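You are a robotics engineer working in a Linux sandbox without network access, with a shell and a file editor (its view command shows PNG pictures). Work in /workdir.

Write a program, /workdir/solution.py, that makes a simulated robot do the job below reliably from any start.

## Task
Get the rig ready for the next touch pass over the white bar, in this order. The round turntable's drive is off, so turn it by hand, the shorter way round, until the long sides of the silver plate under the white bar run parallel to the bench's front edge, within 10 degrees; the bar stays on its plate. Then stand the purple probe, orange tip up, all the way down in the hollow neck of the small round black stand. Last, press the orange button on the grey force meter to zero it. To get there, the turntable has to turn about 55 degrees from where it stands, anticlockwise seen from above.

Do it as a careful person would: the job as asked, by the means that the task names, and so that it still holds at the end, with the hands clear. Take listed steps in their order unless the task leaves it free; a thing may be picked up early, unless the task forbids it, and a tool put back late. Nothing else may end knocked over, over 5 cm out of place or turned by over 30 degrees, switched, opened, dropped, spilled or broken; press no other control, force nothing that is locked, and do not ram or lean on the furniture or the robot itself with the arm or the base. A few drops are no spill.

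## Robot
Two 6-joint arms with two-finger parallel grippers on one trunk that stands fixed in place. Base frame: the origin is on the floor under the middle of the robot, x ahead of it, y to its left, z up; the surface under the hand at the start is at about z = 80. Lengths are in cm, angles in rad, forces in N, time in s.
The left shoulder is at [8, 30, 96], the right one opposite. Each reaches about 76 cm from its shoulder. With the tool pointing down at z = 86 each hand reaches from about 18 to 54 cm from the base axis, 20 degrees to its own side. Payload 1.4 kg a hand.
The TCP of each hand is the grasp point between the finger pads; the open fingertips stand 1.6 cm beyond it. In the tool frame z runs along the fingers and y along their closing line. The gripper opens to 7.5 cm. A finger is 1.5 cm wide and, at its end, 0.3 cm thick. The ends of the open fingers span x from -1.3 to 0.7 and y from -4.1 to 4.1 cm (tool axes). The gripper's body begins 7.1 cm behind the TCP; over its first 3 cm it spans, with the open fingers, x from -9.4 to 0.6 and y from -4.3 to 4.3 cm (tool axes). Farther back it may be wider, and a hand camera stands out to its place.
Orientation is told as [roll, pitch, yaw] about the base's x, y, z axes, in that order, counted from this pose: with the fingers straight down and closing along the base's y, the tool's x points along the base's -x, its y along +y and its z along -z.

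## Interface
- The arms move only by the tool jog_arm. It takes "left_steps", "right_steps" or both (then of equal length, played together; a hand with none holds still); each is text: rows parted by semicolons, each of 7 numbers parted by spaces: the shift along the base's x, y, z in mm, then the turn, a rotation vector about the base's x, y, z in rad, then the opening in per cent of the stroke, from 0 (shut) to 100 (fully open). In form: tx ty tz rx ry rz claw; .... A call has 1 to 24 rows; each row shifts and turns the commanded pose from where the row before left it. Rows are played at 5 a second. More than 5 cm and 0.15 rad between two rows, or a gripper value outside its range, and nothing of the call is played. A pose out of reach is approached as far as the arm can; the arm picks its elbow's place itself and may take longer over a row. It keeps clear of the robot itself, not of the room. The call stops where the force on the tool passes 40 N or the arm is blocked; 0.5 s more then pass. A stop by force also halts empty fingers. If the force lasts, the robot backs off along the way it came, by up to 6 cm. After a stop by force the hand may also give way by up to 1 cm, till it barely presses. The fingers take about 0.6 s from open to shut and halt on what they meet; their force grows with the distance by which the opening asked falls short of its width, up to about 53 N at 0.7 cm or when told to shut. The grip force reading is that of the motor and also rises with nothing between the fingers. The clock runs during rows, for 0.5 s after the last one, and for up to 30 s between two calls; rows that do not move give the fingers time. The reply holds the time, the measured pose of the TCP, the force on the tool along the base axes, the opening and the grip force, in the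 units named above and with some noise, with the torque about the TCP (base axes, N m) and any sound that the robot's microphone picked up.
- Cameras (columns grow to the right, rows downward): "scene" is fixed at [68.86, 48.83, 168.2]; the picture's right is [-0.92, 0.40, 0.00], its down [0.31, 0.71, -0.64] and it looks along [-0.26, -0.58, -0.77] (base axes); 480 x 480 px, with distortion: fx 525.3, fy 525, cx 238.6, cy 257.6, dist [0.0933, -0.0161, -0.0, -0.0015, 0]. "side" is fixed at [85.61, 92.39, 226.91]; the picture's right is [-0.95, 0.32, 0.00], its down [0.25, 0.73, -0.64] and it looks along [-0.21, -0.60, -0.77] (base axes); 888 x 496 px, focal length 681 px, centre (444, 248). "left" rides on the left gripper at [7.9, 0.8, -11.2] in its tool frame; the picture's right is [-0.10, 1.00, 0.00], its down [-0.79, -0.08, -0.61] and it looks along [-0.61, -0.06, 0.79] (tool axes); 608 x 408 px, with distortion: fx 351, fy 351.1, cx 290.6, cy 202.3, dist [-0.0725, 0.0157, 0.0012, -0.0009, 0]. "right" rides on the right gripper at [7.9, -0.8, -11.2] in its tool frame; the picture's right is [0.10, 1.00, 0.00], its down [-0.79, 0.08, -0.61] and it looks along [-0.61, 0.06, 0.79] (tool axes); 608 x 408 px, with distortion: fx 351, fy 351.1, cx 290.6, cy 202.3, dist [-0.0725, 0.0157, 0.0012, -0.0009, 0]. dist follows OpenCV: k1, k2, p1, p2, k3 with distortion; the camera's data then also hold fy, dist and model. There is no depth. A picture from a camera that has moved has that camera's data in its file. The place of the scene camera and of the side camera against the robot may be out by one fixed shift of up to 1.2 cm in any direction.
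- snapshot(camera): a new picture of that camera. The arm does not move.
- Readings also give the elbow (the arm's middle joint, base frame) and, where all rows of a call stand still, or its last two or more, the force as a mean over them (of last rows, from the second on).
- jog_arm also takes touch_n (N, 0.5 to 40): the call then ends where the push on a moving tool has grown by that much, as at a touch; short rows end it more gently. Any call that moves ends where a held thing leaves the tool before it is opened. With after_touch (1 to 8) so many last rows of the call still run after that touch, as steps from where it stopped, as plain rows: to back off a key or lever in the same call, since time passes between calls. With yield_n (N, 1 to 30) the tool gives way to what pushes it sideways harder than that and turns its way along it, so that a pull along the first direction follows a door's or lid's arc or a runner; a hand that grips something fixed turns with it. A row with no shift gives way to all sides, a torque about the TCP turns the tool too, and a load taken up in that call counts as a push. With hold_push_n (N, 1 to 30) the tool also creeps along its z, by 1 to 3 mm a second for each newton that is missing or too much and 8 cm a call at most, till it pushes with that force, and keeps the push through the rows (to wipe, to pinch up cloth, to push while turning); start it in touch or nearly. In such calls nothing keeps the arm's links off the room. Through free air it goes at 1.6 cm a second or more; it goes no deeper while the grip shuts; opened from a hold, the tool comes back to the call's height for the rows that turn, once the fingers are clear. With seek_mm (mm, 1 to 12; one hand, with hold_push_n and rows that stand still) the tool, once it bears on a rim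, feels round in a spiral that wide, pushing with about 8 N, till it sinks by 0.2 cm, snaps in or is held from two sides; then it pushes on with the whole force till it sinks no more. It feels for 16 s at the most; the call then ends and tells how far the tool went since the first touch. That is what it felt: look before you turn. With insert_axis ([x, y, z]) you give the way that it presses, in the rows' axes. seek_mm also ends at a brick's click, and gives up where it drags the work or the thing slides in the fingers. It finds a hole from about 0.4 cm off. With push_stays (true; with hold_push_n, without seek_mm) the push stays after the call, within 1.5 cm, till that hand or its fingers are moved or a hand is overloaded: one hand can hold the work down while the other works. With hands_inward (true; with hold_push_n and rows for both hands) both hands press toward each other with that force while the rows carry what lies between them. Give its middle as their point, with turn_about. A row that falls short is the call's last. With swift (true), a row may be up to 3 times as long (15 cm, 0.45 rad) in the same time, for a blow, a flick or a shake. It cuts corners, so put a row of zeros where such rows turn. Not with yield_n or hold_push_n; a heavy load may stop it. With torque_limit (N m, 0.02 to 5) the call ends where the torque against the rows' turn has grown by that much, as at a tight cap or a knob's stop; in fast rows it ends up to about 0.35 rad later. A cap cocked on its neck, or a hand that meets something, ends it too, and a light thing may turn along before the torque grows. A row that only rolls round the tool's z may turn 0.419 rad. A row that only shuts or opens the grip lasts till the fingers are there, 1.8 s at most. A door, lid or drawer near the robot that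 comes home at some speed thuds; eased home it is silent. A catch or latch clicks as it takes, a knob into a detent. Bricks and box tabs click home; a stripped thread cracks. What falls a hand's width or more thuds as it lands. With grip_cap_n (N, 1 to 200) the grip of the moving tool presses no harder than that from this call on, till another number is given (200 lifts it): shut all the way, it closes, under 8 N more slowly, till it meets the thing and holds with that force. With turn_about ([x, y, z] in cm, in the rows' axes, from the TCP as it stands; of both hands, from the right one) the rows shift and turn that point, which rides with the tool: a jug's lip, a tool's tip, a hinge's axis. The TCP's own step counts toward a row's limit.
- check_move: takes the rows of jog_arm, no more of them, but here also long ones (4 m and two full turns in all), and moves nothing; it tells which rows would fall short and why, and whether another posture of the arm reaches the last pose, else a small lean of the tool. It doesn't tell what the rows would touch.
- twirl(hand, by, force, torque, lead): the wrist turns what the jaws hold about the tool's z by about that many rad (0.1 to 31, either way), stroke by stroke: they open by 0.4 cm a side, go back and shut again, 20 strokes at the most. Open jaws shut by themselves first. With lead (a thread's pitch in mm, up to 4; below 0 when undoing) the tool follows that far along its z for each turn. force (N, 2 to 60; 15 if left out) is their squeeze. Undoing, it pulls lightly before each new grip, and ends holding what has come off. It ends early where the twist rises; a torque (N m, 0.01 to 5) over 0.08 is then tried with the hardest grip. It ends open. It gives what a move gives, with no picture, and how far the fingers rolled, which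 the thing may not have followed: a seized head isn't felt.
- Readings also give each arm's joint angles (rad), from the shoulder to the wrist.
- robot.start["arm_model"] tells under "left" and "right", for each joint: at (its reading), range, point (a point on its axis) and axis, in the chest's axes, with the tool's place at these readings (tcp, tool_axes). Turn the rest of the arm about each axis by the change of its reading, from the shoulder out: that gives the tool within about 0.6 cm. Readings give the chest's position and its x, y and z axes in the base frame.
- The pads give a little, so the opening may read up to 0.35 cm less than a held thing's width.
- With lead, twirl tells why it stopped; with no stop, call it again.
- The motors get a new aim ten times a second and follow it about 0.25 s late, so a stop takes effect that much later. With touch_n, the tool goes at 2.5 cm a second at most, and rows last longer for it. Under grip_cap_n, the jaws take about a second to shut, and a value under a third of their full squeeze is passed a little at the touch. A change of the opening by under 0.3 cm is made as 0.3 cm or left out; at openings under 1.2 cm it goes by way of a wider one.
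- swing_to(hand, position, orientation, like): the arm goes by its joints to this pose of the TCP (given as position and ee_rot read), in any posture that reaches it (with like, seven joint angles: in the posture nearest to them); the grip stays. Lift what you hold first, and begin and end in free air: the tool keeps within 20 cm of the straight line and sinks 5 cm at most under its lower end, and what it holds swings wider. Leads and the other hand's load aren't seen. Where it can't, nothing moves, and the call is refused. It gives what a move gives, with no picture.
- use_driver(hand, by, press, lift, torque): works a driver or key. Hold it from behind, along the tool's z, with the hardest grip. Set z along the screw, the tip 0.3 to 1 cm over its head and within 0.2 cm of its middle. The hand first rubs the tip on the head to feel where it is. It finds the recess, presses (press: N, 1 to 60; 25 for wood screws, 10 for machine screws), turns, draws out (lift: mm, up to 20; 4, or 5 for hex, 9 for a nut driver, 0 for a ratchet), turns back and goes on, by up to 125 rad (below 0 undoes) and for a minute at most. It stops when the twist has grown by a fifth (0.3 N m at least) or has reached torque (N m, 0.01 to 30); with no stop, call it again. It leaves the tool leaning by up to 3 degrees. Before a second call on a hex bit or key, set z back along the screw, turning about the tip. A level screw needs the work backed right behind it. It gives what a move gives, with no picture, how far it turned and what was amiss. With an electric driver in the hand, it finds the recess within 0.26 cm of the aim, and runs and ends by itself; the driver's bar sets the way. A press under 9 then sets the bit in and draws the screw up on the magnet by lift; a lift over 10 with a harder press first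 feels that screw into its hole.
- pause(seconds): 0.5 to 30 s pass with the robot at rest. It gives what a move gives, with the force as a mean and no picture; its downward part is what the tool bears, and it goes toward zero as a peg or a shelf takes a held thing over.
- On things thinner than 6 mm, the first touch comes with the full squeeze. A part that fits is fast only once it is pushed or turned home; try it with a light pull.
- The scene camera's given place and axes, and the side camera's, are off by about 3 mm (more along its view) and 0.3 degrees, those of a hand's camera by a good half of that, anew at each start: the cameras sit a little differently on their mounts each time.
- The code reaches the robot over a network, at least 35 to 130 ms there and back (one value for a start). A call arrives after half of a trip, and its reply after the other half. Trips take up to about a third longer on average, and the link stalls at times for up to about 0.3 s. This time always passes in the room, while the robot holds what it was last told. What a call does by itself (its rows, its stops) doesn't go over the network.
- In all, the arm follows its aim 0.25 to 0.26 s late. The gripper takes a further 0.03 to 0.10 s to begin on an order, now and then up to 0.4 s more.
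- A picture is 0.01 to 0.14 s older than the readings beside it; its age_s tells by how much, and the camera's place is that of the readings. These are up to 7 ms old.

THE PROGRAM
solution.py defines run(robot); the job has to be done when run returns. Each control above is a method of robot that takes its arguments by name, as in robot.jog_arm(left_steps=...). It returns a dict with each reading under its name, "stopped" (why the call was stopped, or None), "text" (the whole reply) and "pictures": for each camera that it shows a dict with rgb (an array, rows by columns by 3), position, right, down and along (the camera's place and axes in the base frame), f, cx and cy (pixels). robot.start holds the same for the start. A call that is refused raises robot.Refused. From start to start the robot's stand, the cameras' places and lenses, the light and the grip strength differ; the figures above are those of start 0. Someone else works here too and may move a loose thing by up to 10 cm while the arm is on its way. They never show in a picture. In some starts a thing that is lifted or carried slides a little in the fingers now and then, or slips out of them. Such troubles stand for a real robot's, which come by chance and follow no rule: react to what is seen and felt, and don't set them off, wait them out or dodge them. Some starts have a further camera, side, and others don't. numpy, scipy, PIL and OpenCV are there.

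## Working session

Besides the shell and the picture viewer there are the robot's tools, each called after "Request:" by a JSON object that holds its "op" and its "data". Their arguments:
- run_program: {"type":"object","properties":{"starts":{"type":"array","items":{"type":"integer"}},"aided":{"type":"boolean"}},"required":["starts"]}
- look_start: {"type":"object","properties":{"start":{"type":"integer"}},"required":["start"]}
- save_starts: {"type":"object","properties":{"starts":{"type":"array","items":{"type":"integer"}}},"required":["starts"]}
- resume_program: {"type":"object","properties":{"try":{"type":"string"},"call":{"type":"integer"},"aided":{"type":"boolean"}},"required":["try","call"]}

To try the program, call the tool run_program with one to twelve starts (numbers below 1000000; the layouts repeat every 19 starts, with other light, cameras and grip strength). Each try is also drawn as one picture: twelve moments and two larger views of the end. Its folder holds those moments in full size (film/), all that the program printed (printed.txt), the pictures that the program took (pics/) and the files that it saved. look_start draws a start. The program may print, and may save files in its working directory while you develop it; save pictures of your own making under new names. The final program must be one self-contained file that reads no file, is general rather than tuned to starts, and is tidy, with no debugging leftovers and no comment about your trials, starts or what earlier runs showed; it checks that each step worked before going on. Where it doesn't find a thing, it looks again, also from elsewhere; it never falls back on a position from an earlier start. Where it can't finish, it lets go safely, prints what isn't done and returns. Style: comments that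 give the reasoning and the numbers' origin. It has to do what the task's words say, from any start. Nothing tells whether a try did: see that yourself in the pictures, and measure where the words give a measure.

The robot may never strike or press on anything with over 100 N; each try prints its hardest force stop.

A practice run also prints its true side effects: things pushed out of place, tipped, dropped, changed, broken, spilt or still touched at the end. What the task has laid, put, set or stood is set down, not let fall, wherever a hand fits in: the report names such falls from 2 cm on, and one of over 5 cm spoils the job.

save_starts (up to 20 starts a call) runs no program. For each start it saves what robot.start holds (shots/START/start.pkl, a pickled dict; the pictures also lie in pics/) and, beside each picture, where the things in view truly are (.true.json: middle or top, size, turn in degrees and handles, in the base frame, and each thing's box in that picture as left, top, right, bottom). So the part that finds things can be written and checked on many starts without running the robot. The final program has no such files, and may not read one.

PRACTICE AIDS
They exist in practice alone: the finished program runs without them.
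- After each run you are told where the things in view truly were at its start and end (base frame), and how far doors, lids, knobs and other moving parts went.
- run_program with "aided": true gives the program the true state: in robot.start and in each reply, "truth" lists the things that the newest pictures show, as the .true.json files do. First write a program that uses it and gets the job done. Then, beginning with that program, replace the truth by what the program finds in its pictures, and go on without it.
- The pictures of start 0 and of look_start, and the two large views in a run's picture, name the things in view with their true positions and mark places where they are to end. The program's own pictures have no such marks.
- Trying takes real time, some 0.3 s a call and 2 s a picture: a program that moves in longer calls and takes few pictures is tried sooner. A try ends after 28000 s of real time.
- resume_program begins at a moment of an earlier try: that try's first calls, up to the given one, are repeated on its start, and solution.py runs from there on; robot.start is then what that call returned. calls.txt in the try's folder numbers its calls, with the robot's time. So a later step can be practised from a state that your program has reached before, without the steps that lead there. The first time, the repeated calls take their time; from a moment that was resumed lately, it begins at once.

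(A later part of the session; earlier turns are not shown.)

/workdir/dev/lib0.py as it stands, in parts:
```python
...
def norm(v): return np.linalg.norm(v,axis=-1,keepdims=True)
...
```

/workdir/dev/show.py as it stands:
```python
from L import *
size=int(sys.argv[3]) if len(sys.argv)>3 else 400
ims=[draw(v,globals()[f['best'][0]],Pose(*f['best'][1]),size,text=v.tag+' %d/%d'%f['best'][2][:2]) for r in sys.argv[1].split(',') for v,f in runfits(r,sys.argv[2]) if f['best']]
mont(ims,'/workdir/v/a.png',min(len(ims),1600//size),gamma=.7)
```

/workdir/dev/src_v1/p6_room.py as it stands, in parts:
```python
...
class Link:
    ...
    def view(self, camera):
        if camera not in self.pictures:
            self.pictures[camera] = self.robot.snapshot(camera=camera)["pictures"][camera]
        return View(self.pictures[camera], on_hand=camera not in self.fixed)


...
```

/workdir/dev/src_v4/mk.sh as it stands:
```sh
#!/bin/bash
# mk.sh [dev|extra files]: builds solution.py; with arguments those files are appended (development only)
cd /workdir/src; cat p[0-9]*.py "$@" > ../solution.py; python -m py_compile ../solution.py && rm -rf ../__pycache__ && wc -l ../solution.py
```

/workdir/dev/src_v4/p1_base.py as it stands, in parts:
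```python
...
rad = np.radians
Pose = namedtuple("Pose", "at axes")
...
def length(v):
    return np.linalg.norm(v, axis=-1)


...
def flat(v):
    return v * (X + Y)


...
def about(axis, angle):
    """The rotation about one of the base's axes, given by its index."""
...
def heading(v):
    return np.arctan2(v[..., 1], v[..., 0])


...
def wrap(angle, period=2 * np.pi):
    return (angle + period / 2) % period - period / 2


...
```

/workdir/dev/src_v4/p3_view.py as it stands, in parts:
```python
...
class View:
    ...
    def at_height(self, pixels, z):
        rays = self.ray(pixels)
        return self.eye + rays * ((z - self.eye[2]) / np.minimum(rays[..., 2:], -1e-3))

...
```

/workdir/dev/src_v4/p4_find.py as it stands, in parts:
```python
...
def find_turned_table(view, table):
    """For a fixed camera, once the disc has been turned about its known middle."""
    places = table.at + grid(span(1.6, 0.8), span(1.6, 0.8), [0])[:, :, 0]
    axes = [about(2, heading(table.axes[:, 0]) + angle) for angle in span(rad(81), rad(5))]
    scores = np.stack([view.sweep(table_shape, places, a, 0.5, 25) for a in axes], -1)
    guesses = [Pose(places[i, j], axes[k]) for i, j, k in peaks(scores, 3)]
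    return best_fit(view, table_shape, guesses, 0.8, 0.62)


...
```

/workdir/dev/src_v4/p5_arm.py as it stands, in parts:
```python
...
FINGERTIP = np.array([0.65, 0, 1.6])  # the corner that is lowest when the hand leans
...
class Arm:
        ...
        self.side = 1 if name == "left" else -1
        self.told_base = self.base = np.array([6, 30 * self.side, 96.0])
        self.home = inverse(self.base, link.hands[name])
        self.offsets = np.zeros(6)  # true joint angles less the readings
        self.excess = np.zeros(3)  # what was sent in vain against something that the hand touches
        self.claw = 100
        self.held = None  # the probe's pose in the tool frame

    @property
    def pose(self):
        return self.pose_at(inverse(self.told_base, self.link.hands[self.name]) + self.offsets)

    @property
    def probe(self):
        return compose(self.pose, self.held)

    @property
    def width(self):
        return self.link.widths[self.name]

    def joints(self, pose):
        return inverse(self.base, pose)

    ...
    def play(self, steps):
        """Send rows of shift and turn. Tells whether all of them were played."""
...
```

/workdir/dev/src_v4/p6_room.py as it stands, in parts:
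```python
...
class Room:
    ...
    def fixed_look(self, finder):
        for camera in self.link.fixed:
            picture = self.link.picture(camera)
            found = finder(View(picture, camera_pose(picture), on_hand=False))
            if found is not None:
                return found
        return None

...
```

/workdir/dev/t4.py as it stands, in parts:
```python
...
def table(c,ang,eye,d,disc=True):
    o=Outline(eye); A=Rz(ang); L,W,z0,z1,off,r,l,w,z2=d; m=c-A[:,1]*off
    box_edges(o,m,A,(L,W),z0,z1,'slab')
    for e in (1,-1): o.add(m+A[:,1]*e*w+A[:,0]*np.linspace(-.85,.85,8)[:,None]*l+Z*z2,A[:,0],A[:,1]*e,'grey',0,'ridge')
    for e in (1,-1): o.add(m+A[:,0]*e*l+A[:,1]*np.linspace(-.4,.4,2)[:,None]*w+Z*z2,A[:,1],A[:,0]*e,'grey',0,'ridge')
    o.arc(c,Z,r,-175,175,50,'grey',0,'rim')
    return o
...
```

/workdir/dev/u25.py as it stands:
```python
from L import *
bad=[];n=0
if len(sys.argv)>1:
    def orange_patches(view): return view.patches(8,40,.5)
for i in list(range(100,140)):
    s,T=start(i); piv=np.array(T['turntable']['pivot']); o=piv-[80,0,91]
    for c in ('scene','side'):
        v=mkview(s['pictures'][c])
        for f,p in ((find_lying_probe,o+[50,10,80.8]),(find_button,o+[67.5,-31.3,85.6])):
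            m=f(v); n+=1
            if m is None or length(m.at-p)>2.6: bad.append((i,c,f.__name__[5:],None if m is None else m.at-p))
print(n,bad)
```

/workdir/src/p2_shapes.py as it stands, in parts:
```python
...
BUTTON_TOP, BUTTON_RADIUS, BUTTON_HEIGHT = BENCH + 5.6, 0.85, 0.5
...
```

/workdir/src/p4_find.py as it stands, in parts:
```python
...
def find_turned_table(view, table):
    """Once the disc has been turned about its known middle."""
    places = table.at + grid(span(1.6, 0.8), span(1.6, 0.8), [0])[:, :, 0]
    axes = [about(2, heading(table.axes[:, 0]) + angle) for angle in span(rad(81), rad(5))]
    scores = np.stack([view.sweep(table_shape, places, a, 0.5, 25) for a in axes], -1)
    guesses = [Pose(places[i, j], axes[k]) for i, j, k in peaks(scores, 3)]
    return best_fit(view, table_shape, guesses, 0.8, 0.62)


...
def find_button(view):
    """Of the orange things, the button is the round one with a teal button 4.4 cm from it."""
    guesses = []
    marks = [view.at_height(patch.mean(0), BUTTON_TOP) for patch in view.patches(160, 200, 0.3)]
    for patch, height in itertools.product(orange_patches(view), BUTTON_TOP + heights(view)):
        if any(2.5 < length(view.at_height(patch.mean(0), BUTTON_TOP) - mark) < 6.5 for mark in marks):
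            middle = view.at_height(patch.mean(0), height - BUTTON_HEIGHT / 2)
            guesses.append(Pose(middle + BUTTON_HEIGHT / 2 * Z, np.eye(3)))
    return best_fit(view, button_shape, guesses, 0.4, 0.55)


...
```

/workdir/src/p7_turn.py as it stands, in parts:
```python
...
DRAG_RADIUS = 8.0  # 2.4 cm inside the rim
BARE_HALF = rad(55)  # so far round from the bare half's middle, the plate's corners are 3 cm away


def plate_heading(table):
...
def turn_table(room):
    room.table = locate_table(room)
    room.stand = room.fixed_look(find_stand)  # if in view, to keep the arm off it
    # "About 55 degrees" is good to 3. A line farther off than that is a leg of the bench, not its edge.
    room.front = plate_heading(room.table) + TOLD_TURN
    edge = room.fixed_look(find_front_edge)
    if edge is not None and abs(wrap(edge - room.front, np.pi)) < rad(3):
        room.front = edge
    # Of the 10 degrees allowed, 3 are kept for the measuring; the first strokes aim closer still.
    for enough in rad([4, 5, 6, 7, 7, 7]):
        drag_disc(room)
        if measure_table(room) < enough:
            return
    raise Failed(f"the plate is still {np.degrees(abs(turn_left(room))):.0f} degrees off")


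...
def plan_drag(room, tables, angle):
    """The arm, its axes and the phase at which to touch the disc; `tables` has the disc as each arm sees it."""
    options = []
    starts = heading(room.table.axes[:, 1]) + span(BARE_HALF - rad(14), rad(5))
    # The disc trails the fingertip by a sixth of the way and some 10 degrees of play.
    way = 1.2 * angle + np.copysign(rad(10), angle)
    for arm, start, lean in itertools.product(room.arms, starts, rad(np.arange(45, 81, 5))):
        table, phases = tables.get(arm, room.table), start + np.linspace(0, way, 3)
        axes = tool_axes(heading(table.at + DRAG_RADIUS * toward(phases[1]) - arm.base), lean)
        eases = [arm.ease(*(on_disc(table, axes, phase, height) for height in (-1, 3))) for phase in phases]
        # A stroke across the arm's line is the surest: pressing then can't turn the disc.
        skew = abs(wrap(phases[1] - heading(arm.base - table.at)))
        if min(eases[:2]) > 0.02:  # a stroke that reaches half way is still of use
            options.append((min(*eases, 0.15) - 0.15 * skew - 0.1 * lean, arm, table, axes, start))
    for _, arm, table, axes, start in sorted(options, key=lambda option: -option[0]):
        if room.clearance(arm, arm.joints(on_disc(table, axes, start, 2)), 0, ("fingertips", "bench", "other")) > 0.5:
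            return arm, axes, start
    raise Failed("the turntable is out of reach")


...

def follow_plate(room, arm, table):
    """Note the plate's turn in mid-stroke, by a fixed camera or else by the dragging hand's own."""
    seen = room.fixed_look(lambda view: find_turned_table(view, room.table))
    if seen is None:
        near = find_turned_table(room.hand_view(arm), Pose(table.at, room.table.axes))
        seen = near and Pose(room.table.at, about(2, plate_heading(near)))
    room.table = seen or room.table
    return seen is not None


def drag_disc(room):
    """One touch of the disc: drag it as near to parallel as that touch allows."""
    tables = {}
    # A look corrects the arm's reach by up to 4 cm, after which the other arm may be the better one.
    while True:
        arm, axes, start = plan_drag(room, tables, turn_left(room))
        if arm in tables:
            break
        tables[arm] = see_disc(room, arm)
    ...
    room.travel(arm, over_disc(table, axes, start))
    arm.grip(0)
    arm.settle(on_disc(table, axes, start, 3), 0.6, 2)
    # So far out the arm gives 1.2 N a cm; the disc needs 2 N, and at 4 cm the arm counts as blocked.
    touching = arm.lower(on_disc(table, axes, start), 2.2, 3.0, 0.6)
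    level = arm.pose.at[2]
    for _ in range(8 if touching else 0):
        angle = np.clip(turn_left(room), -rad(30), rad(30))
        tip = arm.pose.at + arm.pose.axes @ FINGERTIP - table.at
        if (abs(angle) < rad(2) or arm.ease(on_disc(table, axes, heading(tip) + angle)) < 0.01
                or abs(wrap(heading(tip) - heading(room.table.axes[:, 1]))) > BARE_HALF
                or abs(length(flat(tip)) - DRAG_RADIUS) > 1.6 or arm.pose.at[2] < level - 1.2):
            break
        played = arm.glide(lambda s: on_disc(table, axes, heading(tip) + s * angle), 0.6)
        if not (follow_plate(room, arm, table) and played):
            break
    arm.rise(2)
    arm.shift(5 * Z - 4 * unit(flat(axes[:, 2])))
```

View /workdir/v/a.png

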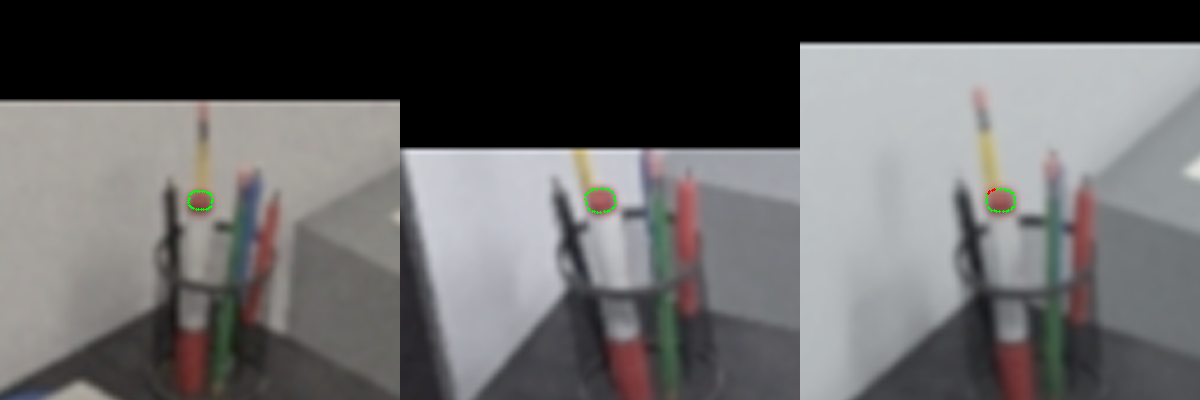

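```bash
cd /workdir; python - <<'E'
def sub(f,a,b):
    s=open(f).read(); assert s.count(a)==1,(f,a,s.count(a)); open(f,'w').write(s.replace(a,b))
sub('src/p4_find.py','''        if any(2.5 < length(view.at_height(patch.mean(0), BUTTON_TOP) - mark) < 6.5 for mark in marks):
''','''        spot = view.at_height(patch.mean(0), BUTTON_TOP)
        # Beyond the arms' reach of about a metre there are pens of both colours.
        if length(flat(spot)) < 100 and any(2.5 < length(spot - mark) < 6.5 for mark in marks):
''')
sub('src/p7_turn.py','''    # Of the 10 degrees allowed, 3 are kept for the measuring; the first strokes aim closer still.
    for enough in rad([4, 5, 6, 7, 7, 7]):''','''    # Of the 10 degrees allowed, 2 are kept for the measuring; the first strokes aim closer still.
    for enough in rad([4, 5, 6, 7, 8, 8]):''')
E
cd dev; python u25.py | tr '(' '\n' | grep button; cd ..; src/mk.sh harness.py x/nofixed.py
```

```text
120, 'side', 'button', None), 
124, 'side', 'button', None), 
127, 'side', 'button', None), 
1540 ../solution.py
```

Request:
{"op": "run_program", "data": {"starts": [100,131,104], "aided": true}}

```text
start 100: the program ran to its end; ended at 324 s after 156 calls; force stops 0; side effects: none; picture: runs/036_start100/film.png
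truly, at the start (base frame, cm): turntable middle [75.2, 9.7, 90.9], turned to 35.0 degrees (shut 0.0, open 90.0); touch probe middle [38.6, 20.0, 80.8], turned -90.0 degrees; probe stand well top [45.0, 0.0, 80.8], turned -90.0 degrees; tare button middle [62.5, -21.3, 85.2], slid to -0.0 (shut 0.0, open 0.4); rubber tip middle [32.1, 20.0, 80.8], turned -90.0 degrees; log button middle [58.7, -23.5, 85.2], slid to -0.0 (shut 0.0, open 0.4); plus jog button middle [59.2, 37.3, 85.6], slid to -0.0 (shut 0.0, open 0.4); unit dial middle [61.3, -30.3, 85.7], turned to -40.0 degrees (shut -40.0, open 40.0); minus jog button middle [59.2, 41.3, 85.6], slid to -0.0 (shut 0.0, open 0.4); 20 g test weight middle [59.0, -41.3, 81.9], turned -90.0 degrees; clear button middle [62.5, -25.7, 85.2], slid to -0.0 (shut 0.0, open 0.4); 50 g test weight middle [59.0, -44.1, 82.2], turned -90.0 degrees; stop knob middle [64.3, 34.9, 87.9], slid to 0.0 (shut 0.0, open 0.8); sweep button middle [59.2, 45.7, 85.6], slid to -0.0 (shut 0.0, open 0.4); meter switch middle [61.3, -16.7, 85.7], turned to 60.0 degrees (shut 0.0, open 60.0); weight block middle [59.0, -46.9, 80.8], turned -90.0 degrees
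truly, at the end (base frame, cm): turntable middle [75.4, 10.0, 90.9], turned to 92.7 degrees (shut 0.0, open 90.0); touch probe middle [45.4, 1.8, 87.2], turned -13.0 degrees; probe stand well top [45.4, 1.7, 80.8], turned -90.0 degrees; tare button middle [62.5, -21.3, 85.2], slid to -0.0 (shut 0.0, open 0.4); minus jog button middle [59.2, 41.3, 85.6], slid to -0.0 (shut 0.0, open 0.4); sweep button middle [59.2, 45.7, 85.6], slid to -0.0 (shut 0.0, open 0.4); plus jog button middle [59.2, 37.3, 85.6], slid to -0.0 (shut 0.0, open 0.4); home button middle [59.2, 49.7, 85.6], slid to -0.0 (shut 0.0, open 0.4); 50 g test weight middle [59.0, -44.1, 82.2], turned -90.0 degrees; 100 g test weight middle [59.0, -47.5, 82.6], turned -90.0 degrees; 20 g test weight middle [59.0, -41.3, 81.9], turned -90.0 degrees; go button middle [59.2, 53.7, 85.6], slid to -0.0 (shut 0.0, open 0.4); 200 g test weight middle [59.0, -51.5, 83.1], turned -90.0 degrees; weight block middle [59.0, -46.9, 80.8], turned -90.0 degrees; speed dial middle [63.9, 47.3, 86.1], turned to 40.0 degrees (shut -40.0, open 40.0); unit dial middle [61.3, -30.3, 85.7], turned to -40.0 degrees (shut -40.0, open 40.0)
truly, parts that move: turntable turns from 0 (shut) to 90 (open) degrees: 35 at the start, 30.4 to 94.1 on the way, 92.7 at the end; tare button slides from 0 (shut) to 4 (open) mm: -0 at the start, -0 to 4 on the way, -0 at the end; log button slides from 0 (shut) to 4 (open) mm: -0 at the start, -0 to -0 on the way, -0 at the end; plus jog button slides from 0 (shut) to 4 (open) mm: -0 at the start, -0 to -0 on the way, -0 at the end; unit dial turns from -40 (shut) to 40 (open) degrees: -40 at the start, -40 to -40 on the way, -40 at the end; minus jog button slides from 0 (shut) to 4 (open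) mm: -0 at the start, -0 to -0 on the way, -0 at the end; clear button slides from 0 (shut) to 4 (open) mm: -0 at the start, -0 to -0 on the way, -0 at the end; stop knob slides from 0 (shut) to 8 (open) mm: 0 at the start, 0 to 0 on the way, 0 at the end
Done: plate parallel to the front edge, probe in its stand, meter zeroed.

start 131: the program ran to its end; ended at 616 s after 255 calls; force stops 0; side effects: none; picture: runs/036_start131/film.png
truly, at the start (base frame, cm): turntable middle [75.2, 4.7, 90.9], turned to 35.0 degrees (shut 0.0, open 90.0); touch probe middle [38.6, 15.0, 80.8], turned -90.0 degrees; probe stand well top [45.0, -5.0, 80.8], turned -90.0 degrees; tare button middle [62.5, -26.3, 85.2], slid to -0.0 (shut 0.0, open 0.4); rubber tip middle [32.1, 15.0, 80.8], turned -90.0 degrees; log button middle [58.7, -28.5, 85.2], slid to -0.0 (shut 0.0, open 0.4); plus jog button middle [59.2, 32.3, 85.6], slid to -0.0 (shut 0.0, open 0.4); minus jog button middle [59.2, 36.3, 85.6], slid to -0.0 (shut 0.0, open 0.4); unit dial middle [61.3, -35.3, 85.7], turned to -40.0 degrees (shut -40.0, open 40.0); sweep button middle [59.2, 40.7, 85.6], slid to -0.0 (shut 0.0, open 0.4); clear button middle [62.5, -30.7, 85.2], slid to -0.0 (shut 0.0, open 0.4); meter switch middle [61.3, -21.7, 85.7], turned to 60.0 degrees (shut 0.0, open 60.0); stop knob middle [64.3, 29.9, 87.9], slid to 0.0 (shut 0.0, open 0.8); home button middle [59.2, 44.7, 85.6], slid to -0.0 (shut 0.0, open 0.4); 20 g test weight middle [59.0, -46.3, 81.9], turned -90.0 degrees; probe stand middle [45.0, -5.0, 82.7], turned -90.0 degrees
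truly, at the end (base frame, cm): turntable middle [75.4, 5.0, 90.9], turned to 81.8 degrees (shut 0.0, open 90.0); touch probe middle [44.6, -6.2, 87.2], turned 51.0 degrees; probe stand well top [44.7, -6.3, 80.8], turned -87.0 degrees; tare button middle [62.5, -26.3, 85.2], slid to -0.0 (shut 0.0, open 0.4); sweep button middle [59.2, 40.7, 85.6], slid to -0.0 (shut 0.0, open 0.4); home button middle [59.2, 44.7, 85.6], slid to -0.0 (shut 0.0, open 0.4); minus jog button middle [59.2, 36.3, 85.6], slid to -0.0 (shut 0.0, open 0.4); go button middle [59.2, 48.7, 85.6], slid to -0.0 (shut 0.0, open 0.4); plus jog button middle [59.2, 32.3, 85.6], slid to -0.0 (shut 0.0, open 0.4); 20 g test weight middle [59.0, -46.3, 81.9], turned -90.0 degrees; 50 g test weight middle [59.0, -49.1, 82.2], turned -90.0 degrees; 100 g test weight middle [59.0, -52.5, 82.6], turned -90.0 degrees; unit dial middle [61.3, -35.3, 85.7], turned to -40.0 degrees (shut -40.0, open 40.0); speed dial middle [63.9, 42.3, 86.1], turned to 40.0 degrees (shut -40.0, open 40.0); log button middle [58.7, -28.5, 85.2], slid to -0.0 (shut 0.0, open 0.4); weight block middle [59.0, -51.9, 80.8], turned -90.0 degrees
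truly, parts that move: turntable turns from 0 (shut) to 90 (open) degrees: 35 at the start, 32.5 to 81.8 on the way, 81.8 at the end; tare button slides from 0 (shut) to 4 (open) mm: -0 at the start, -0 to 4 on the way, -0 at the end; log button slides from 0 (shut) to 4 (open) mm: -0 at the start, -0 to -0 on the way, -0 at the end; plus jog button slides from 0 (shut) to 4 (open) mm: -0 at the start, -0 to -0 on the way, -0 at the end; minus jog button slides from 0 (shut) to 4 (open) mm: -0 at the start, -0 to -0 on the way, -0 at the end; unit dial turns from -40 (shut) to 40 (open) degrees: -40 at the start, -40 to -40 on the way, -40 at the end; sweep button slides from 0 (shut) to 4 (open) mm: -0 at the start, -0 to -0 on the way, -0 at the end; clear button slides from 0 (shut) to 4 (open) mm: -0 at the start, -0 to -0 on the way, -0 at the end
Done: plate parallel to the front edge, probe in its stand, meter zeroed.

start 104: the program ran to its end; ended at 323 s after 143 calls; force stops 0; side effects: none; picture: runs/036_start104/film.png
truly, at the start (base frame, cm): turntable middle [75.2, 9.7, 90.9], turned to 35.0 degrees (shut 0.0, open 90.0); touch probe middle [38.6, 20.0, 80.8], turned -90.0 degrees; probe stand well top [45.0, 0.0, 80.8], turned -90.0 degrees; tare button middle [62.5, -21.3, 85.2], slid to -0.0 (shut 0.0, open 0.4); rubber tip middle [32.1, 20.0, 80.8], turned -90.0 degrees; log button middle [58.7, -23.5, 85.2], slid to -0.0 (shut 0.0, open 0.4); plus jog button middle [59.2, 37.3, 85.6], slid to -0.0 (shut 0.0, open 0.4); unit dial middle [61.3, -30.3, 85.7], turned to -40.0 degrees (shut -40.0, open 40.0); minus jog button middle [59.2, 41.3, 85.6], slid to -0.0 (shut 0.0, open 0.4); clear button middle [62.5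, -25.7, 85.2], slid to -0.0 (shut 0.0, open 0.4); 20 g test weight middle [59.0, -41.3, 81.9], turned -90.0 degrees; 50 g test weight middle [59.0, -44.1, 82.2], turned -90.0 degrees; stop knob middle [64.3, 34.9, 87.9], slid to 0.0 (shut 0.0, open 0.8); sweep button middle [59.2, 45.7, 85.6], slid to -0.0 (shut 0.0, open 0.4); meter switch middle [61.3, -16.7, 85.7], turned to 60.0 degrees (shut 0.0, open 60.0); weight block middle [59.0, -46.9, 80.8], turned -90.0 degrees
truly, at the end (base frame, cm): turntable middle [75.4, 10.0, 90.9], turned to 95.6 degrees (shut 0.0, open 90.0); touch probe middle [45.2, 0.0, 87.2], turned -19.0 degrees; probe stand well top [45.2, 0.0, 80.8], turned -90.0 degrees; tare button middle [62.5, -21.3, 85.2], slid to -0.0 (shut 0.0, open 0.4); minus jog button middle [59.2, 41.3, 85.6], slid to -0.0 (shut 0.0, open 0.4); sweep button middle [59.2, 45.7, 85.6], slid to -0.0 (shut 0.0, open 0.4); plus jog button middle [59.2, 37.3, 85.6], slid to -0.0 (shut 0.0, open 0.4); 50 g test weight middle [59.0, -44.1, 82.2], turned -90.0 degrees; 20 g test weight middle [59.0, -41.3, 81.9], turned -90.0 degrees; 100 g test weight middle [59.0, -47.5, 82.6], turned -90.0 degrees; 200 g test weight middle [59.0, -51.5, 83.1], turned -90.0 degrees; weight block middle [59.0, -46.9, 80.8], turned -90.0 degrees; unit dial middle [61.3, -30.3, 85.7], turned to -40.0 degrees (shut -40.0, open 40.0); speed dial middle [63.9, 47.3, 86.1], turned to 40.0 degrees (shut -40.0, open 40.0); stop knob middle [64.3, 34.9, 87.9], slid to 0.0 (shut 0.0, open 0.8); log button middle [58.7, -23.5, 85.2], slid to -0.0 (shut 0.0, open 0.4)
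truly, parts that move: turntable turns from 0 (shut) to 90 (open) degrees: 35 at the start, 32.2 to 95.6 on the way, 95.6 at the end; tare button slides from 0 (shut) to 4 (open) mm: -0 at the start, -0 to 4 on the way, -0 at the end; log button slides from 0 (shut) to 4 (open) mm: -0 at the start, -0 to -0 on the way, -0 at the end; plus jog button slides from 0 (shut) to 4 (open) mm: -0 at the start, -0 to -0 on the way, -0 at the end; unit dial turns from -40 (shut) to 40 (open) degrees: -40 at the start, -40 to -40 on the way, -40 at the end; minus jog button slides from 0 (shut) to 4 (open) mm: -0 at the start, -0 to -0 on the way, -0 at the end; clear button slides from 0 (shut) to 4 (open) mm: -0 at the start, -0 to -0 on the way, -0 at the end; stop knob slides from 0 (shut) to 8 (open) mm: 0 at the start, 0 to 0 on the way, 0 at the end
Done: plate parallel to the front edge, probe in its stand, meter zeroed.
```

```bash
cd /workdir; for s in 131 104; do echo == $s; grep -v "lower\|relax\|rise\|grip \|settle\|learn" runs/036_start$s/log.txt | sed 's/ z\[[^]]*\]//; s/ d\[[^]]*\]//' | cut -c1-120 | awk '/find_lying|find_stand/{exit} {print}' | head -70; done
```

```text
== 131
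  1 t3 l locate.park          n10 -> [34.22 42.92 97.93] w7.5 st [45.0, -5.0]
  2 t5 r locate.park          n10 -> [ 34.29 -43.09  97.93] w7.5
  3 t10 l face.travel          n20 -> [ 56.52   8.1  104.93] w7.5 st [45.0, -5.0]
    find_table 004_left: [75.08  4.47 90.2 ] x34.1 [59/70 58/70] 52.9s
  5 t42 l face.travel          n5  -> [ 59.69   9.97 100.65] w7.5 st [45.0, -5.0]
    find_table_near 006_left: [75.37  4.95 90.63] x34.3 [67/77 29/59] 0.4s
  7 t44 l drag_disc.travel     n6  -> [66.73 13.06 99.08] w7.5 ang 35.0
 20 t58 l turn_table.drag_disc n11 -> [67.37  9.36 92.16] w0.0 ang 56.9
    find_turned_table 021_left: None [35/61 22/57] 0.6s
 26 t64 l turn_table.drag_disc n5  -> [ 63.72  10.29 100.17] w0.0 ang 57.7
 27 t69 l locate.park          n21 -> [33.87 42.89 98.42] w0.0
 28 t74 r face.travel          n20 -> [ 56.51  -7.97 104.91] w7.5 st [45.0, -5.0]
    find_table 029_right: [75.4   5.37 92.19] x57.1 [74/78 73/78] 23.5s
    find_table 029_right: [75.41  4.76 90.86] x57.2 [74/78 73/78] 38.0s
 30 t109 r travel.park          n20 -> [ 34.4  -42.84  97.52] w7.5
 31 t113 l face.travel          n20 -> [ 59.31  10.5  101.95] w0.0 st [45.0, -5.0]
    find_table_near 032_left: [75.22  4.55 90.7 ] x56.1 [65/76 27/55] 0.6s
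 33 t116 l drag_disc.travel     n6  -> [65.43 11.21 98.12] w0.0 ang 57.7
 46 t130 l turn_table.drag_disc n11 -> [66.84  7.41 92.19] w0.0 ang 76.3
    find_turned_table 047_left: None [27/66 23/57] 0.6s
 52 t136 l turn_table.drag_disc n5  -> [ 63.36   7.98 100.07] w0.0 ang 77.0
 53 t141 l locate.park          n22 -> [33.63 43.09 98.28] w0.0
 54 t146 r face.travel          n20 -> [ 56.65  -7.98 105.02] w7.5 st [45.0, -5.0]
    find_table 055_right: [75.45  4.73 90.79] x77.1 [69/77 69/77] 37.4s
 56 t180 r travel.park          n20 -> [ 34.69 -42.93  97.59] w7.5
 57 t185 l face.travel          n20 -> [ 59.21  10.51 101.87] w0.0 st [45.0, -5.0]
    find_table_near 058_left: [75.2   4.57 90.73] x76.5 [60/78 26/55] 0.6s
 59 t188 l drag_disc.travel     n5  -> [64.93  9.99 99.04] w0.0 ang 77.0
 73 t201 l turn_table.drag_disc n4  -> [67.46  8.49 92.28] w0.0 ang 78.6
    find_turned_table 074_left: None [29/62 22/60] 0.2s
 79 t207 l turn_table.drag_disc n5  -> [63.59  9.27 99.71] w0.0 ang 79.3
 80 t212 l locate.park          n21 -> [33.76 42.82 98.43] w0.0
 81 t216 r face.travel          n20 -> [ 56.47  -7.96 105.02] w7.5 st [45.0, -5.0]
    find_table 082_right: [75.43  4.74 90.84] x79.3 [69/77 69/77] 30.8s
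 83 t251 r travel.park          n20 -> [ 34.56 -43.02  97.39] w7.5
 84 t256 l face.travel          n20 -> [ 59.34  10.71 102.01] w0.0 st [45.0, -5.0]
    find_table_near 085_left: [75.16  4.64 90.91] x78.6 [59/74 28/56] 0.4s
 86 t258 l drag_disc.travel     n5  -> [64.62  9.68 98.95] w0.0 ang 79.3
100 t271 l turn_table.drag_disc n4  -> [67.41  8.57 92.35] w0.0 ang 79.8
    find_turned_table 101_left: None [22/62 22/57] 0.3s
106 t277 l turn_table.drag_disc n5  -> [ 63.51   9.57 100.12] w0.0 ang 80.0
107 t282 l locate.park          n21 -> [33.97 42.96 98.33] w0.0
108 t287 r face.travel          n20 -> [ 56.45  -7.74 104.86] w7.5 st [45.0, -5.0]
    find_table 109_right: [75.44  4.74 90.88] x79.9 [68/77 68/77] 34.2s
110 t322 r travel.park          n20 -> [ 34.43 -43.28  97.88] w7.5
111 t326 l face.travel          n20 -> [ 59.17  10.52 101.77] w0.0 st [45.0, -5.0]
    find_table_near 112_left: [75.22  4.52 90.95] x80.4 [58/72 28/57] 1.0s
113 t329 l drag_disc.travel     n5  -> [64.56  9.66 98.92] w0.0 ang 80.0
127 t342 l turn_table.drag_disc n4  -> [67.4   8.4  92.26] w0.0 ang 80.4
    find_turned_table 128_left: None [22/59 16/56] 0.3s
133 t348 l turn_table.drag_disc n5  -> [ 63.43   9.27 100.  ] w0.0 ang 80.8
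134 t353 l locate.park          n21 -> [33.96 42.93 98.18] w0.0
135 t358 r face.travel          n20 -> [ 56.56  -7.93 104.68] w7.5 st [45.0, -5.0]
    find_table 136_right: [75.47  4.79 90.86] x81.0 [69/77 68/77] 27.1s
137 t390 r travel.park          n20 -> [ 34.58 -42.94  97.66] w7.5
138 t394 l face.travel          n20 -> [ 59.11  10.64 101.8 ] w0.0 st [45.0, -5.0]
    find_table_near 139_left: [75.18  4.47 90.82] x80.7 [60/73 28/56] 0.5s
140 t397 l drag_disc.travel     n5  -> [64.53  9.19 99.  ] w0.0 ang 80.8
154 t409 l turn_table.drag_disc n2  -> [67.27  8.25 92.23] w0.0 ang 81.4
    find_turned_table 155_left: None [33/64 21/60] 0.4s
160 t415 l turn_table.drag_disc n5  -> [63.52  9.19 99.43] w0.0 ang 81.8
161 t420 l locate.park          n21 -> [33.91 42.89 98.41] w0.0
162 t425 r face.travel          n20 -> [ 56.7   -7.97 104.89] w7.5 st [45.0, -5.0]
    find_table 163_right: [75.45  4.71 90.8 ] x81.7 [69/77 68/77] 25.0s
164 t455 r locate.park          n20 -> [ 34.53 -42.88  97.61] w7.5
165 t458 l face.travel          n12 -> [36.24 17.76 94.09] w0.0 butt [45.  15.  80.8] tilt 90 dir 180 st [45.0, -5.0]
== 104
  1 t3 l locate.park          n10 -> [34.2  42.93 97.83] w7.5 butt [45.  20.  80.8] tilt 90 dir 180
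  2 t5 r locate.park          n10 -> [ 34.07 -42.97  97.81] w7.5 butt [45.  20.  80.8] tilt 90 dir 180
  3 t10 l face.travel          n20 -> [ 56.52   8.23 104.97] w7.5 st [45.0, 0.0]
    find_table 004_left: [75.41  9.3  92.03] x34.4 [56/67 55/67] 54.0s
    find_table 004_left: [75.06  9.73 90.62] x34.4 [56/67 55/67] 30.1s
  5 t42 l face.travel          n5  -> [ 59.93  13.84 102.02] w7.5 st [45.0, 0.0]
    find_table_near 006_left: [75.14 10.04 90.52] x35.2 [65/77 29/57] 0.5s
  7 t45 l drag_disc.travel     n7  -> [66.72 17.72 99.63] w7.5 ang 35.0
 18 t58 l turn_table.drag_disc n11 -> [67.43 14.27 92.18] w0.0 ang 55.7
    find_turned_table 019_left: [75.01  9.35 90.73] x61.9 [38/58 32/58] 0.5s
 20 t61 l turn_table.drag_disc n10 -> [65.97 10.64 92.18] w0.0 ang 80.5
    find_turned_table 021_left: [78.1   8.6  90.71] x-14.7 [38/53 37/57] 0.8s
 25 t66 l turn_table.drag_disc n5  -> [62.64 11.32 98.87] w0.0 ang 80.6
 26 t71 l locate.park          n20 -> [33.87 42.85 98.34] w0.0 butt [45.  20.  80.8] tilt 90 dir 180
 27 t76 l face.travel          n20 -> [ 56.55   8.17 104.91] w0.0 st [45.0, 0.0]
    find_table 028_left: [74.93  9.68 90.7 ] x79.4 [56/66 56/66] 48.3s
 29 t108 l face.travel          n6  -> [ 59.58  14.05 102.38] w0.0 st [45.0, 0.0]
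    find_table_near 030_left: [74.98 10.12 90.51] x80.5 [61/74 28/58] 0.5s
 31 t110 l drag_disc.travel     n5  -> [64.04 14.6  99.17] w0.0 ang 80.6
 42 t122 l turn_table.drag_disc n4  -> [67.21 13.14 92.45] w0.0 ang 81.2
    find_turned_table 043_left: [74.98  9.4  90.9 ] x78.3 [36/56 28/47] 0.3s
 44 t124 l turn_table.drag_disc n4  -> [66.8  11.76 92.45] w0.0 ang 90.8
    find_turned_table 045_left: [75.    9.04 90.93] x95.7 [35/53 34/56] 0.3s
 46 t125 l turn_table.drag_disc n2  -> [66.82 11.83 92.45] w0.0 ang 92.1
    find_turned_table 047_left: [75.01  9.63 90.89] x79.0 [35/55 33/56] 0.3s
 48 t127 l turn_table.drag_disc n4  -> [66.6  11.12 92.4 ] w0.0 ang 95.3
    find_turned_table 049_left: [74.97  9.41 90.88] x94.5 [35/54 33/56] 0.4s
 50 t129 l turn_table.drag_disc n2  -> [66.63 11.23 92.44] w0.0 ang 95.6
    find_turned_table 051_left: None [32/54 31/54] 0.5s
 54 t133 l turn_table.drag_disc n5  -> [63.2  12.16 98.51] w0.0 ang 95.6
 55 t138 l locate.park          n20 -> [33.86 42.92 98.47] w0.0 butt [45.  20.  80.8] tilt 90 dir 180
 56 t143 l face.travel          n20 -> [ 56.61   8.07 104.9 ] w0.0 st [45.0, 0.0]
    find_table 057_left: [74.78  9.78 91.  ] x93.4 [50/65 48/65] 48.2s
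 58 t178 l locate.park          n20 -> [34.28 42.85 97.59] w0.0 butt [45.  20.  80.8] tilt 90 dir 180
 59 t180 l face.travel          n11 -> [35.82 22.27 94.59] w0.0 butt [45.  20.  80.8] tilt 90 dir 180 st [45.0, 0.0]
```

```bash
cd /workdir/dev; python show.py 036_start104,036_start131 turned_table 400
```

```text
(no output)
```

View /workdir/v/a.png

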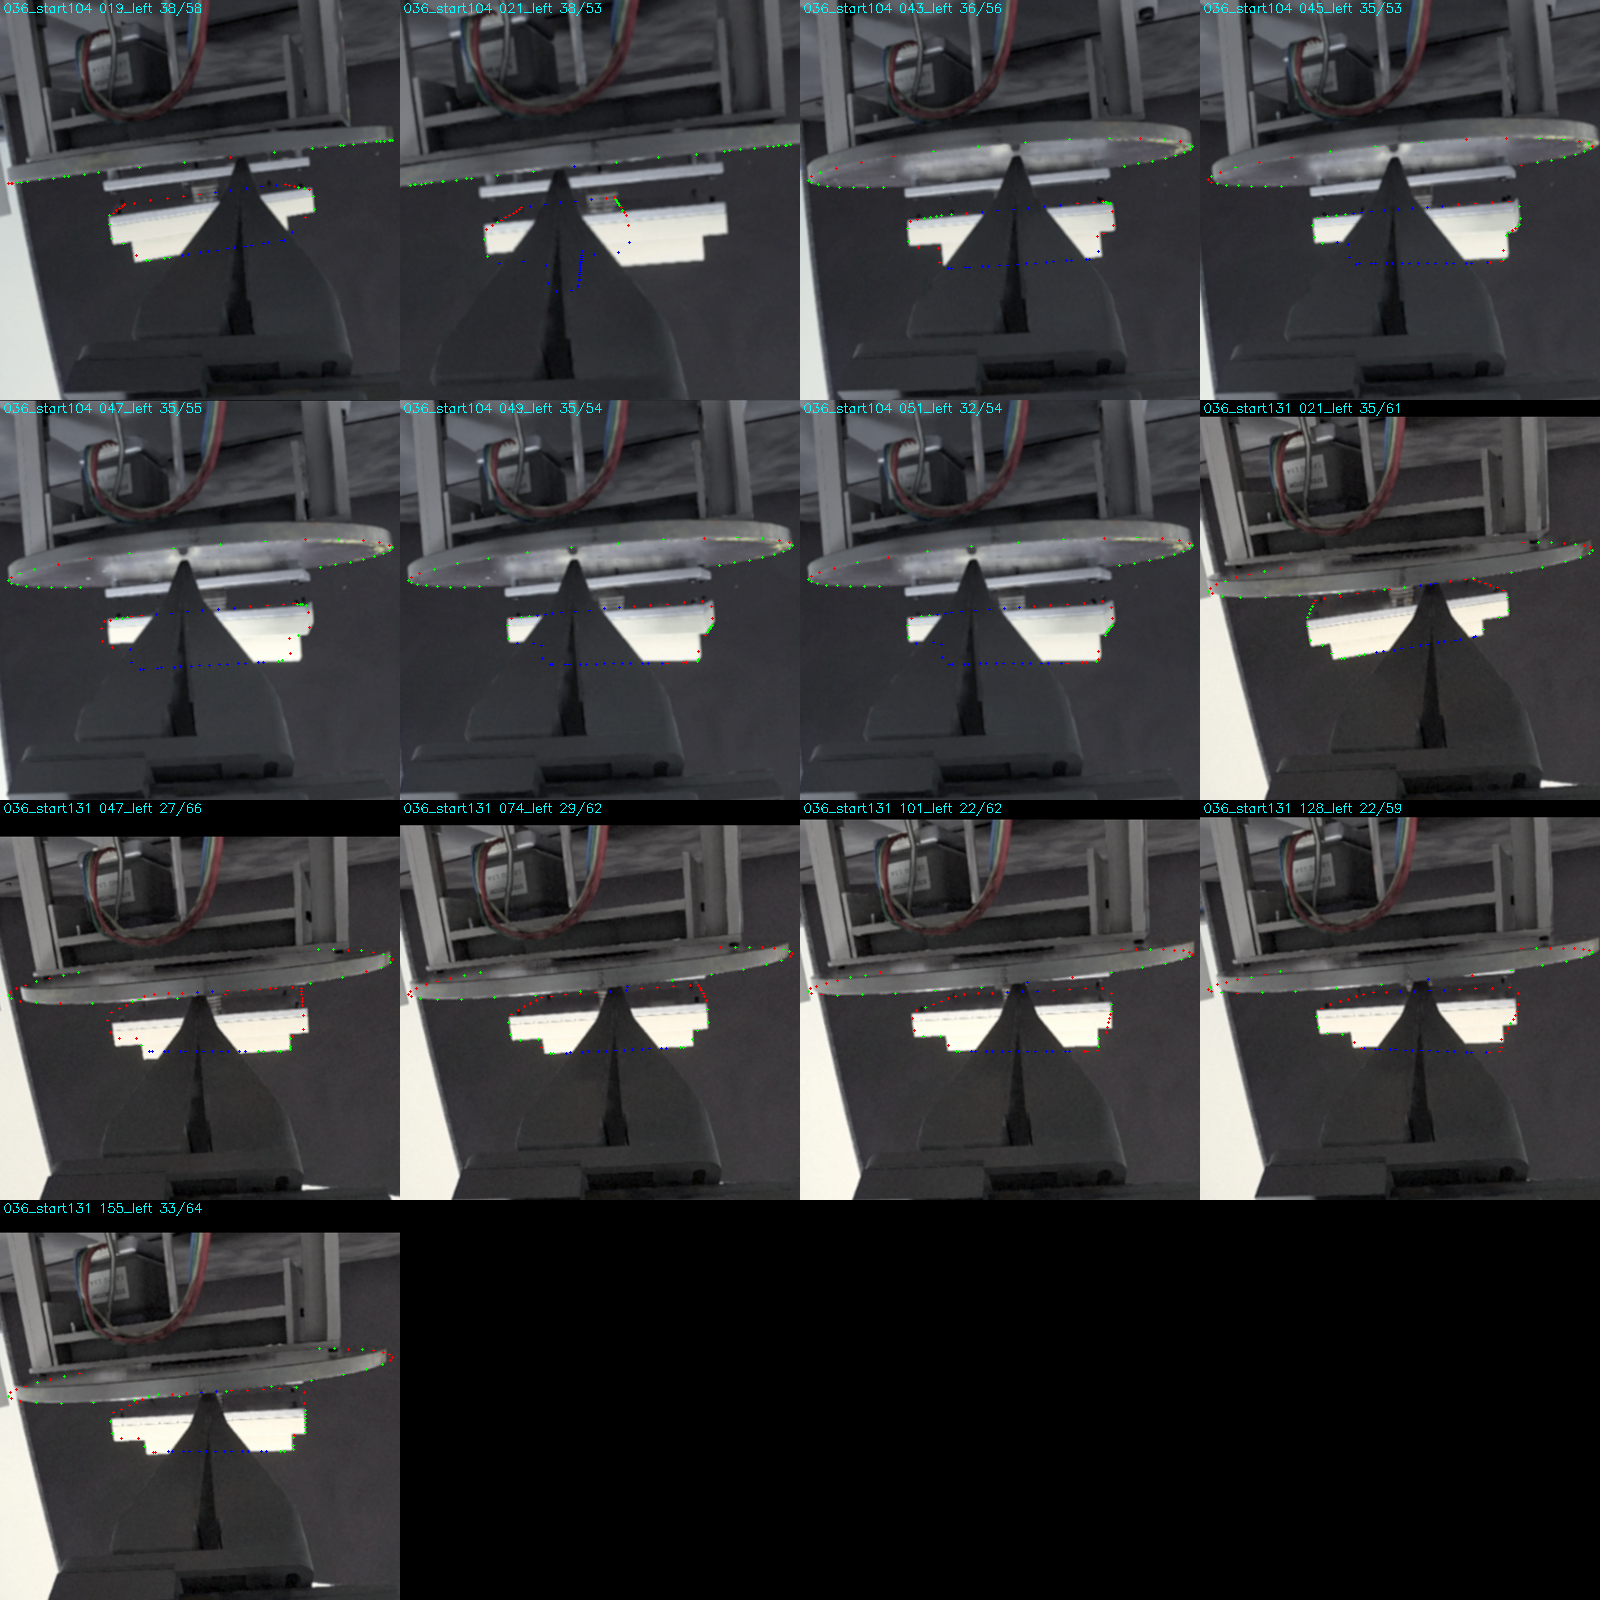

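```bash
cd /workdir/dev; cat > u26.py <<'E'
import re,glob,numpy as np
for f in sorted(g for k in ('028','031','035','036') for g in glob.glob('/workdir/runs/%s_*/log.txt'%k)):
    prev=None; piv=None; out=[]
    for l in open(f):
        m=re.search(r'learn . off .* -> \[(.*?)\]',l)
        if m: piv=np.array(m[1].split(),float)
        m=re.search(r' ([lr]) (\S+) +n(\d+) +d\[(.*?)\] -> \[(.*?)\] .* ang ([\d.]+)',l)
        if not m: continue
        p=np.array(m[5].split(),float); a=float(m[6]); d=np.array(m[4].split(),float)
        b=piv[:2]-[6,30 if m[1]=='l' else -30]; tip=p[:2]+1.7*b/np.linalg.norm(b)-piv[:2]; h=np.degrees(np.arctan2(tip[1],tip[0]))%360
        if 'settle' in m[2] or 'grip' in m[2]: a0=a; out.append('|')
        if m[2]=='turn_table.drag_disc' and abs(d[2])<1:
            out.append(('(%+.0f) '%(prev[1]-a0) if 'lower' in prev[2] else '')+'%.0f:%.0f>%.0f'%(np.degrees(np.hypot(*d[:2])/8),h-prev[0],a-prev[1]))
        prev=(h,a,m[2])
    print(f.split('/')[-2][-7:],' '.join(out).replace('| |','|').replace('| |','|'))
E
python u26.py | cut -c1-200
```

```text
start10 | (-1) 30:25>19 30:30>24 13:14>11 2:2>2
start14 | (-2) 30:26>20 30:31>26 11:10>8
start16 | (-3) 30:26>18 30:32>24 17:18>11 6:7>5
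start17 | (-2) 30:25>18 30:32>22 16:16>11 5:4>3 2:3>2
start18 | (-4) 30:24>19 29:32>26 15:15>11 4:4>4
start19 | (-2) 30:26>19 30:28>22 25:26>20 6:5>5
start20 | (-2) 30:27>20 30:32>26 17:17>14 4:4>3
start21 | (-2) 30:25>20 30:27>23 13:14>11
start22 | (-3) 30:27>19 30:33>22 17:18>10 8:8>6
start23 | (-1) 30:21>16 30:29>26 13:14>10 3:4>4
start24 | (-1) 30:27>18 30:31>23 15:15>10 5:5>4
start25 | (-2) 30:24>18 30:29>23 14:14>11
tart100 | (-3) 30:29>25 | (-2) 30:29>23 | (-0) 14:5>2 | (-0) 11:4>2 | (-1) 9:4>1 | (-1) 9:3>1
tart106 | (-1) 30:27>21 30:31>26 10:10>8 2:2>2
tart131 | (-3) 30:27>19 30:32>22 17:17>11 6:7>5 2:2>2
tart134 | (-3) 30:26>21 30:32>27 10:9>7 2:3>2
tart100 | (-4) 30:29>24 30:33>26 | (-0) 8:3>0 14:13>10 3:1>1 5:-2>0 4:2>0 5:-3>0 5:-1>0 5:-2>-1
tart104 | (-3) 30:29>23 28:31>25 | (-0) 10:3>1 11:12>10 6:-1>1 10:6>3 5:-1>0
tart131 | (-2) 30:28>23 | (-2) 30:28>21 | (-1) 12:6>2 | (-1) 10:5>1 | (-0) 9:4>1 | (-0) 8:4>1
```

```bash
cd /workdir; python - <<'E'
def sub(f,a,b):
    s=open(f).read(); assert s.count(a)==1,(f,a,s.count(a)); open(f,'w').write(s.replace(a,b))
s=open('src/p7_turn.py').read()
i=s.index('def follow_plate'); j=s.index('def drag_disc')
open('src/p7_turn.py','w').write(s[:i]+s[j:])
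sub('src/p7_turn.py','''        tip = arm.pose.at + arm.pose.axes @ FINGERTIP - table.at
''','''        tip = arm.fingertip - table.at
''')
sub('src/p7_turn.py','''        if not (follow_plate(room, arm, table) and played):
            break
''','''        # The hand's own camera sees the disc edge-on here, so without a fixed one the turn is reckoned.
        turned = FOLLOWS * wrap(heading(arm.fingertip - table.at) - heading(tip))
        room.table = (room.fixed_look(lambda view: find_turned_table(view, room.table))
                      or Pose(room.table.at, about(2, turned) @ room.table.axes))
        if not played:
            break
''')
sub('src/p7_turn.py','''are 3 cm away
''','''are 3 cm away
FOLLOWS = 0.75  # the share of the fingertip's way that the disc goes along; the rest is lost in creep
''')
sub('src/p7_turn.py','''    # The disc trails the fingertip by a sixth of the way and some 10 degrees of play.
    way = 1.2 * angle + np.copysign(rad(10), angle)
''','''    way = angle / FOLLOWS + np.copysign(rad(4), angle)  # the touch itself loses up to 4 degrees
''')
sub('src/p5_arm.py','''    @property
    def probe(self):
''','''    @property
    def fingertip(self):
        return self.pose.at + self.pose.axes @ FINGERTIP

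    @property
    def probe(self):
''')
sub('src/p4_find.py','"""Once the disc has been turned about its known middle."""','"""For a fixed camera, once the disc has been turned about its known middle."""')
E
src/mk.sh harness.py x/nofixed.py
```

```text
1538 ../solution.py
```

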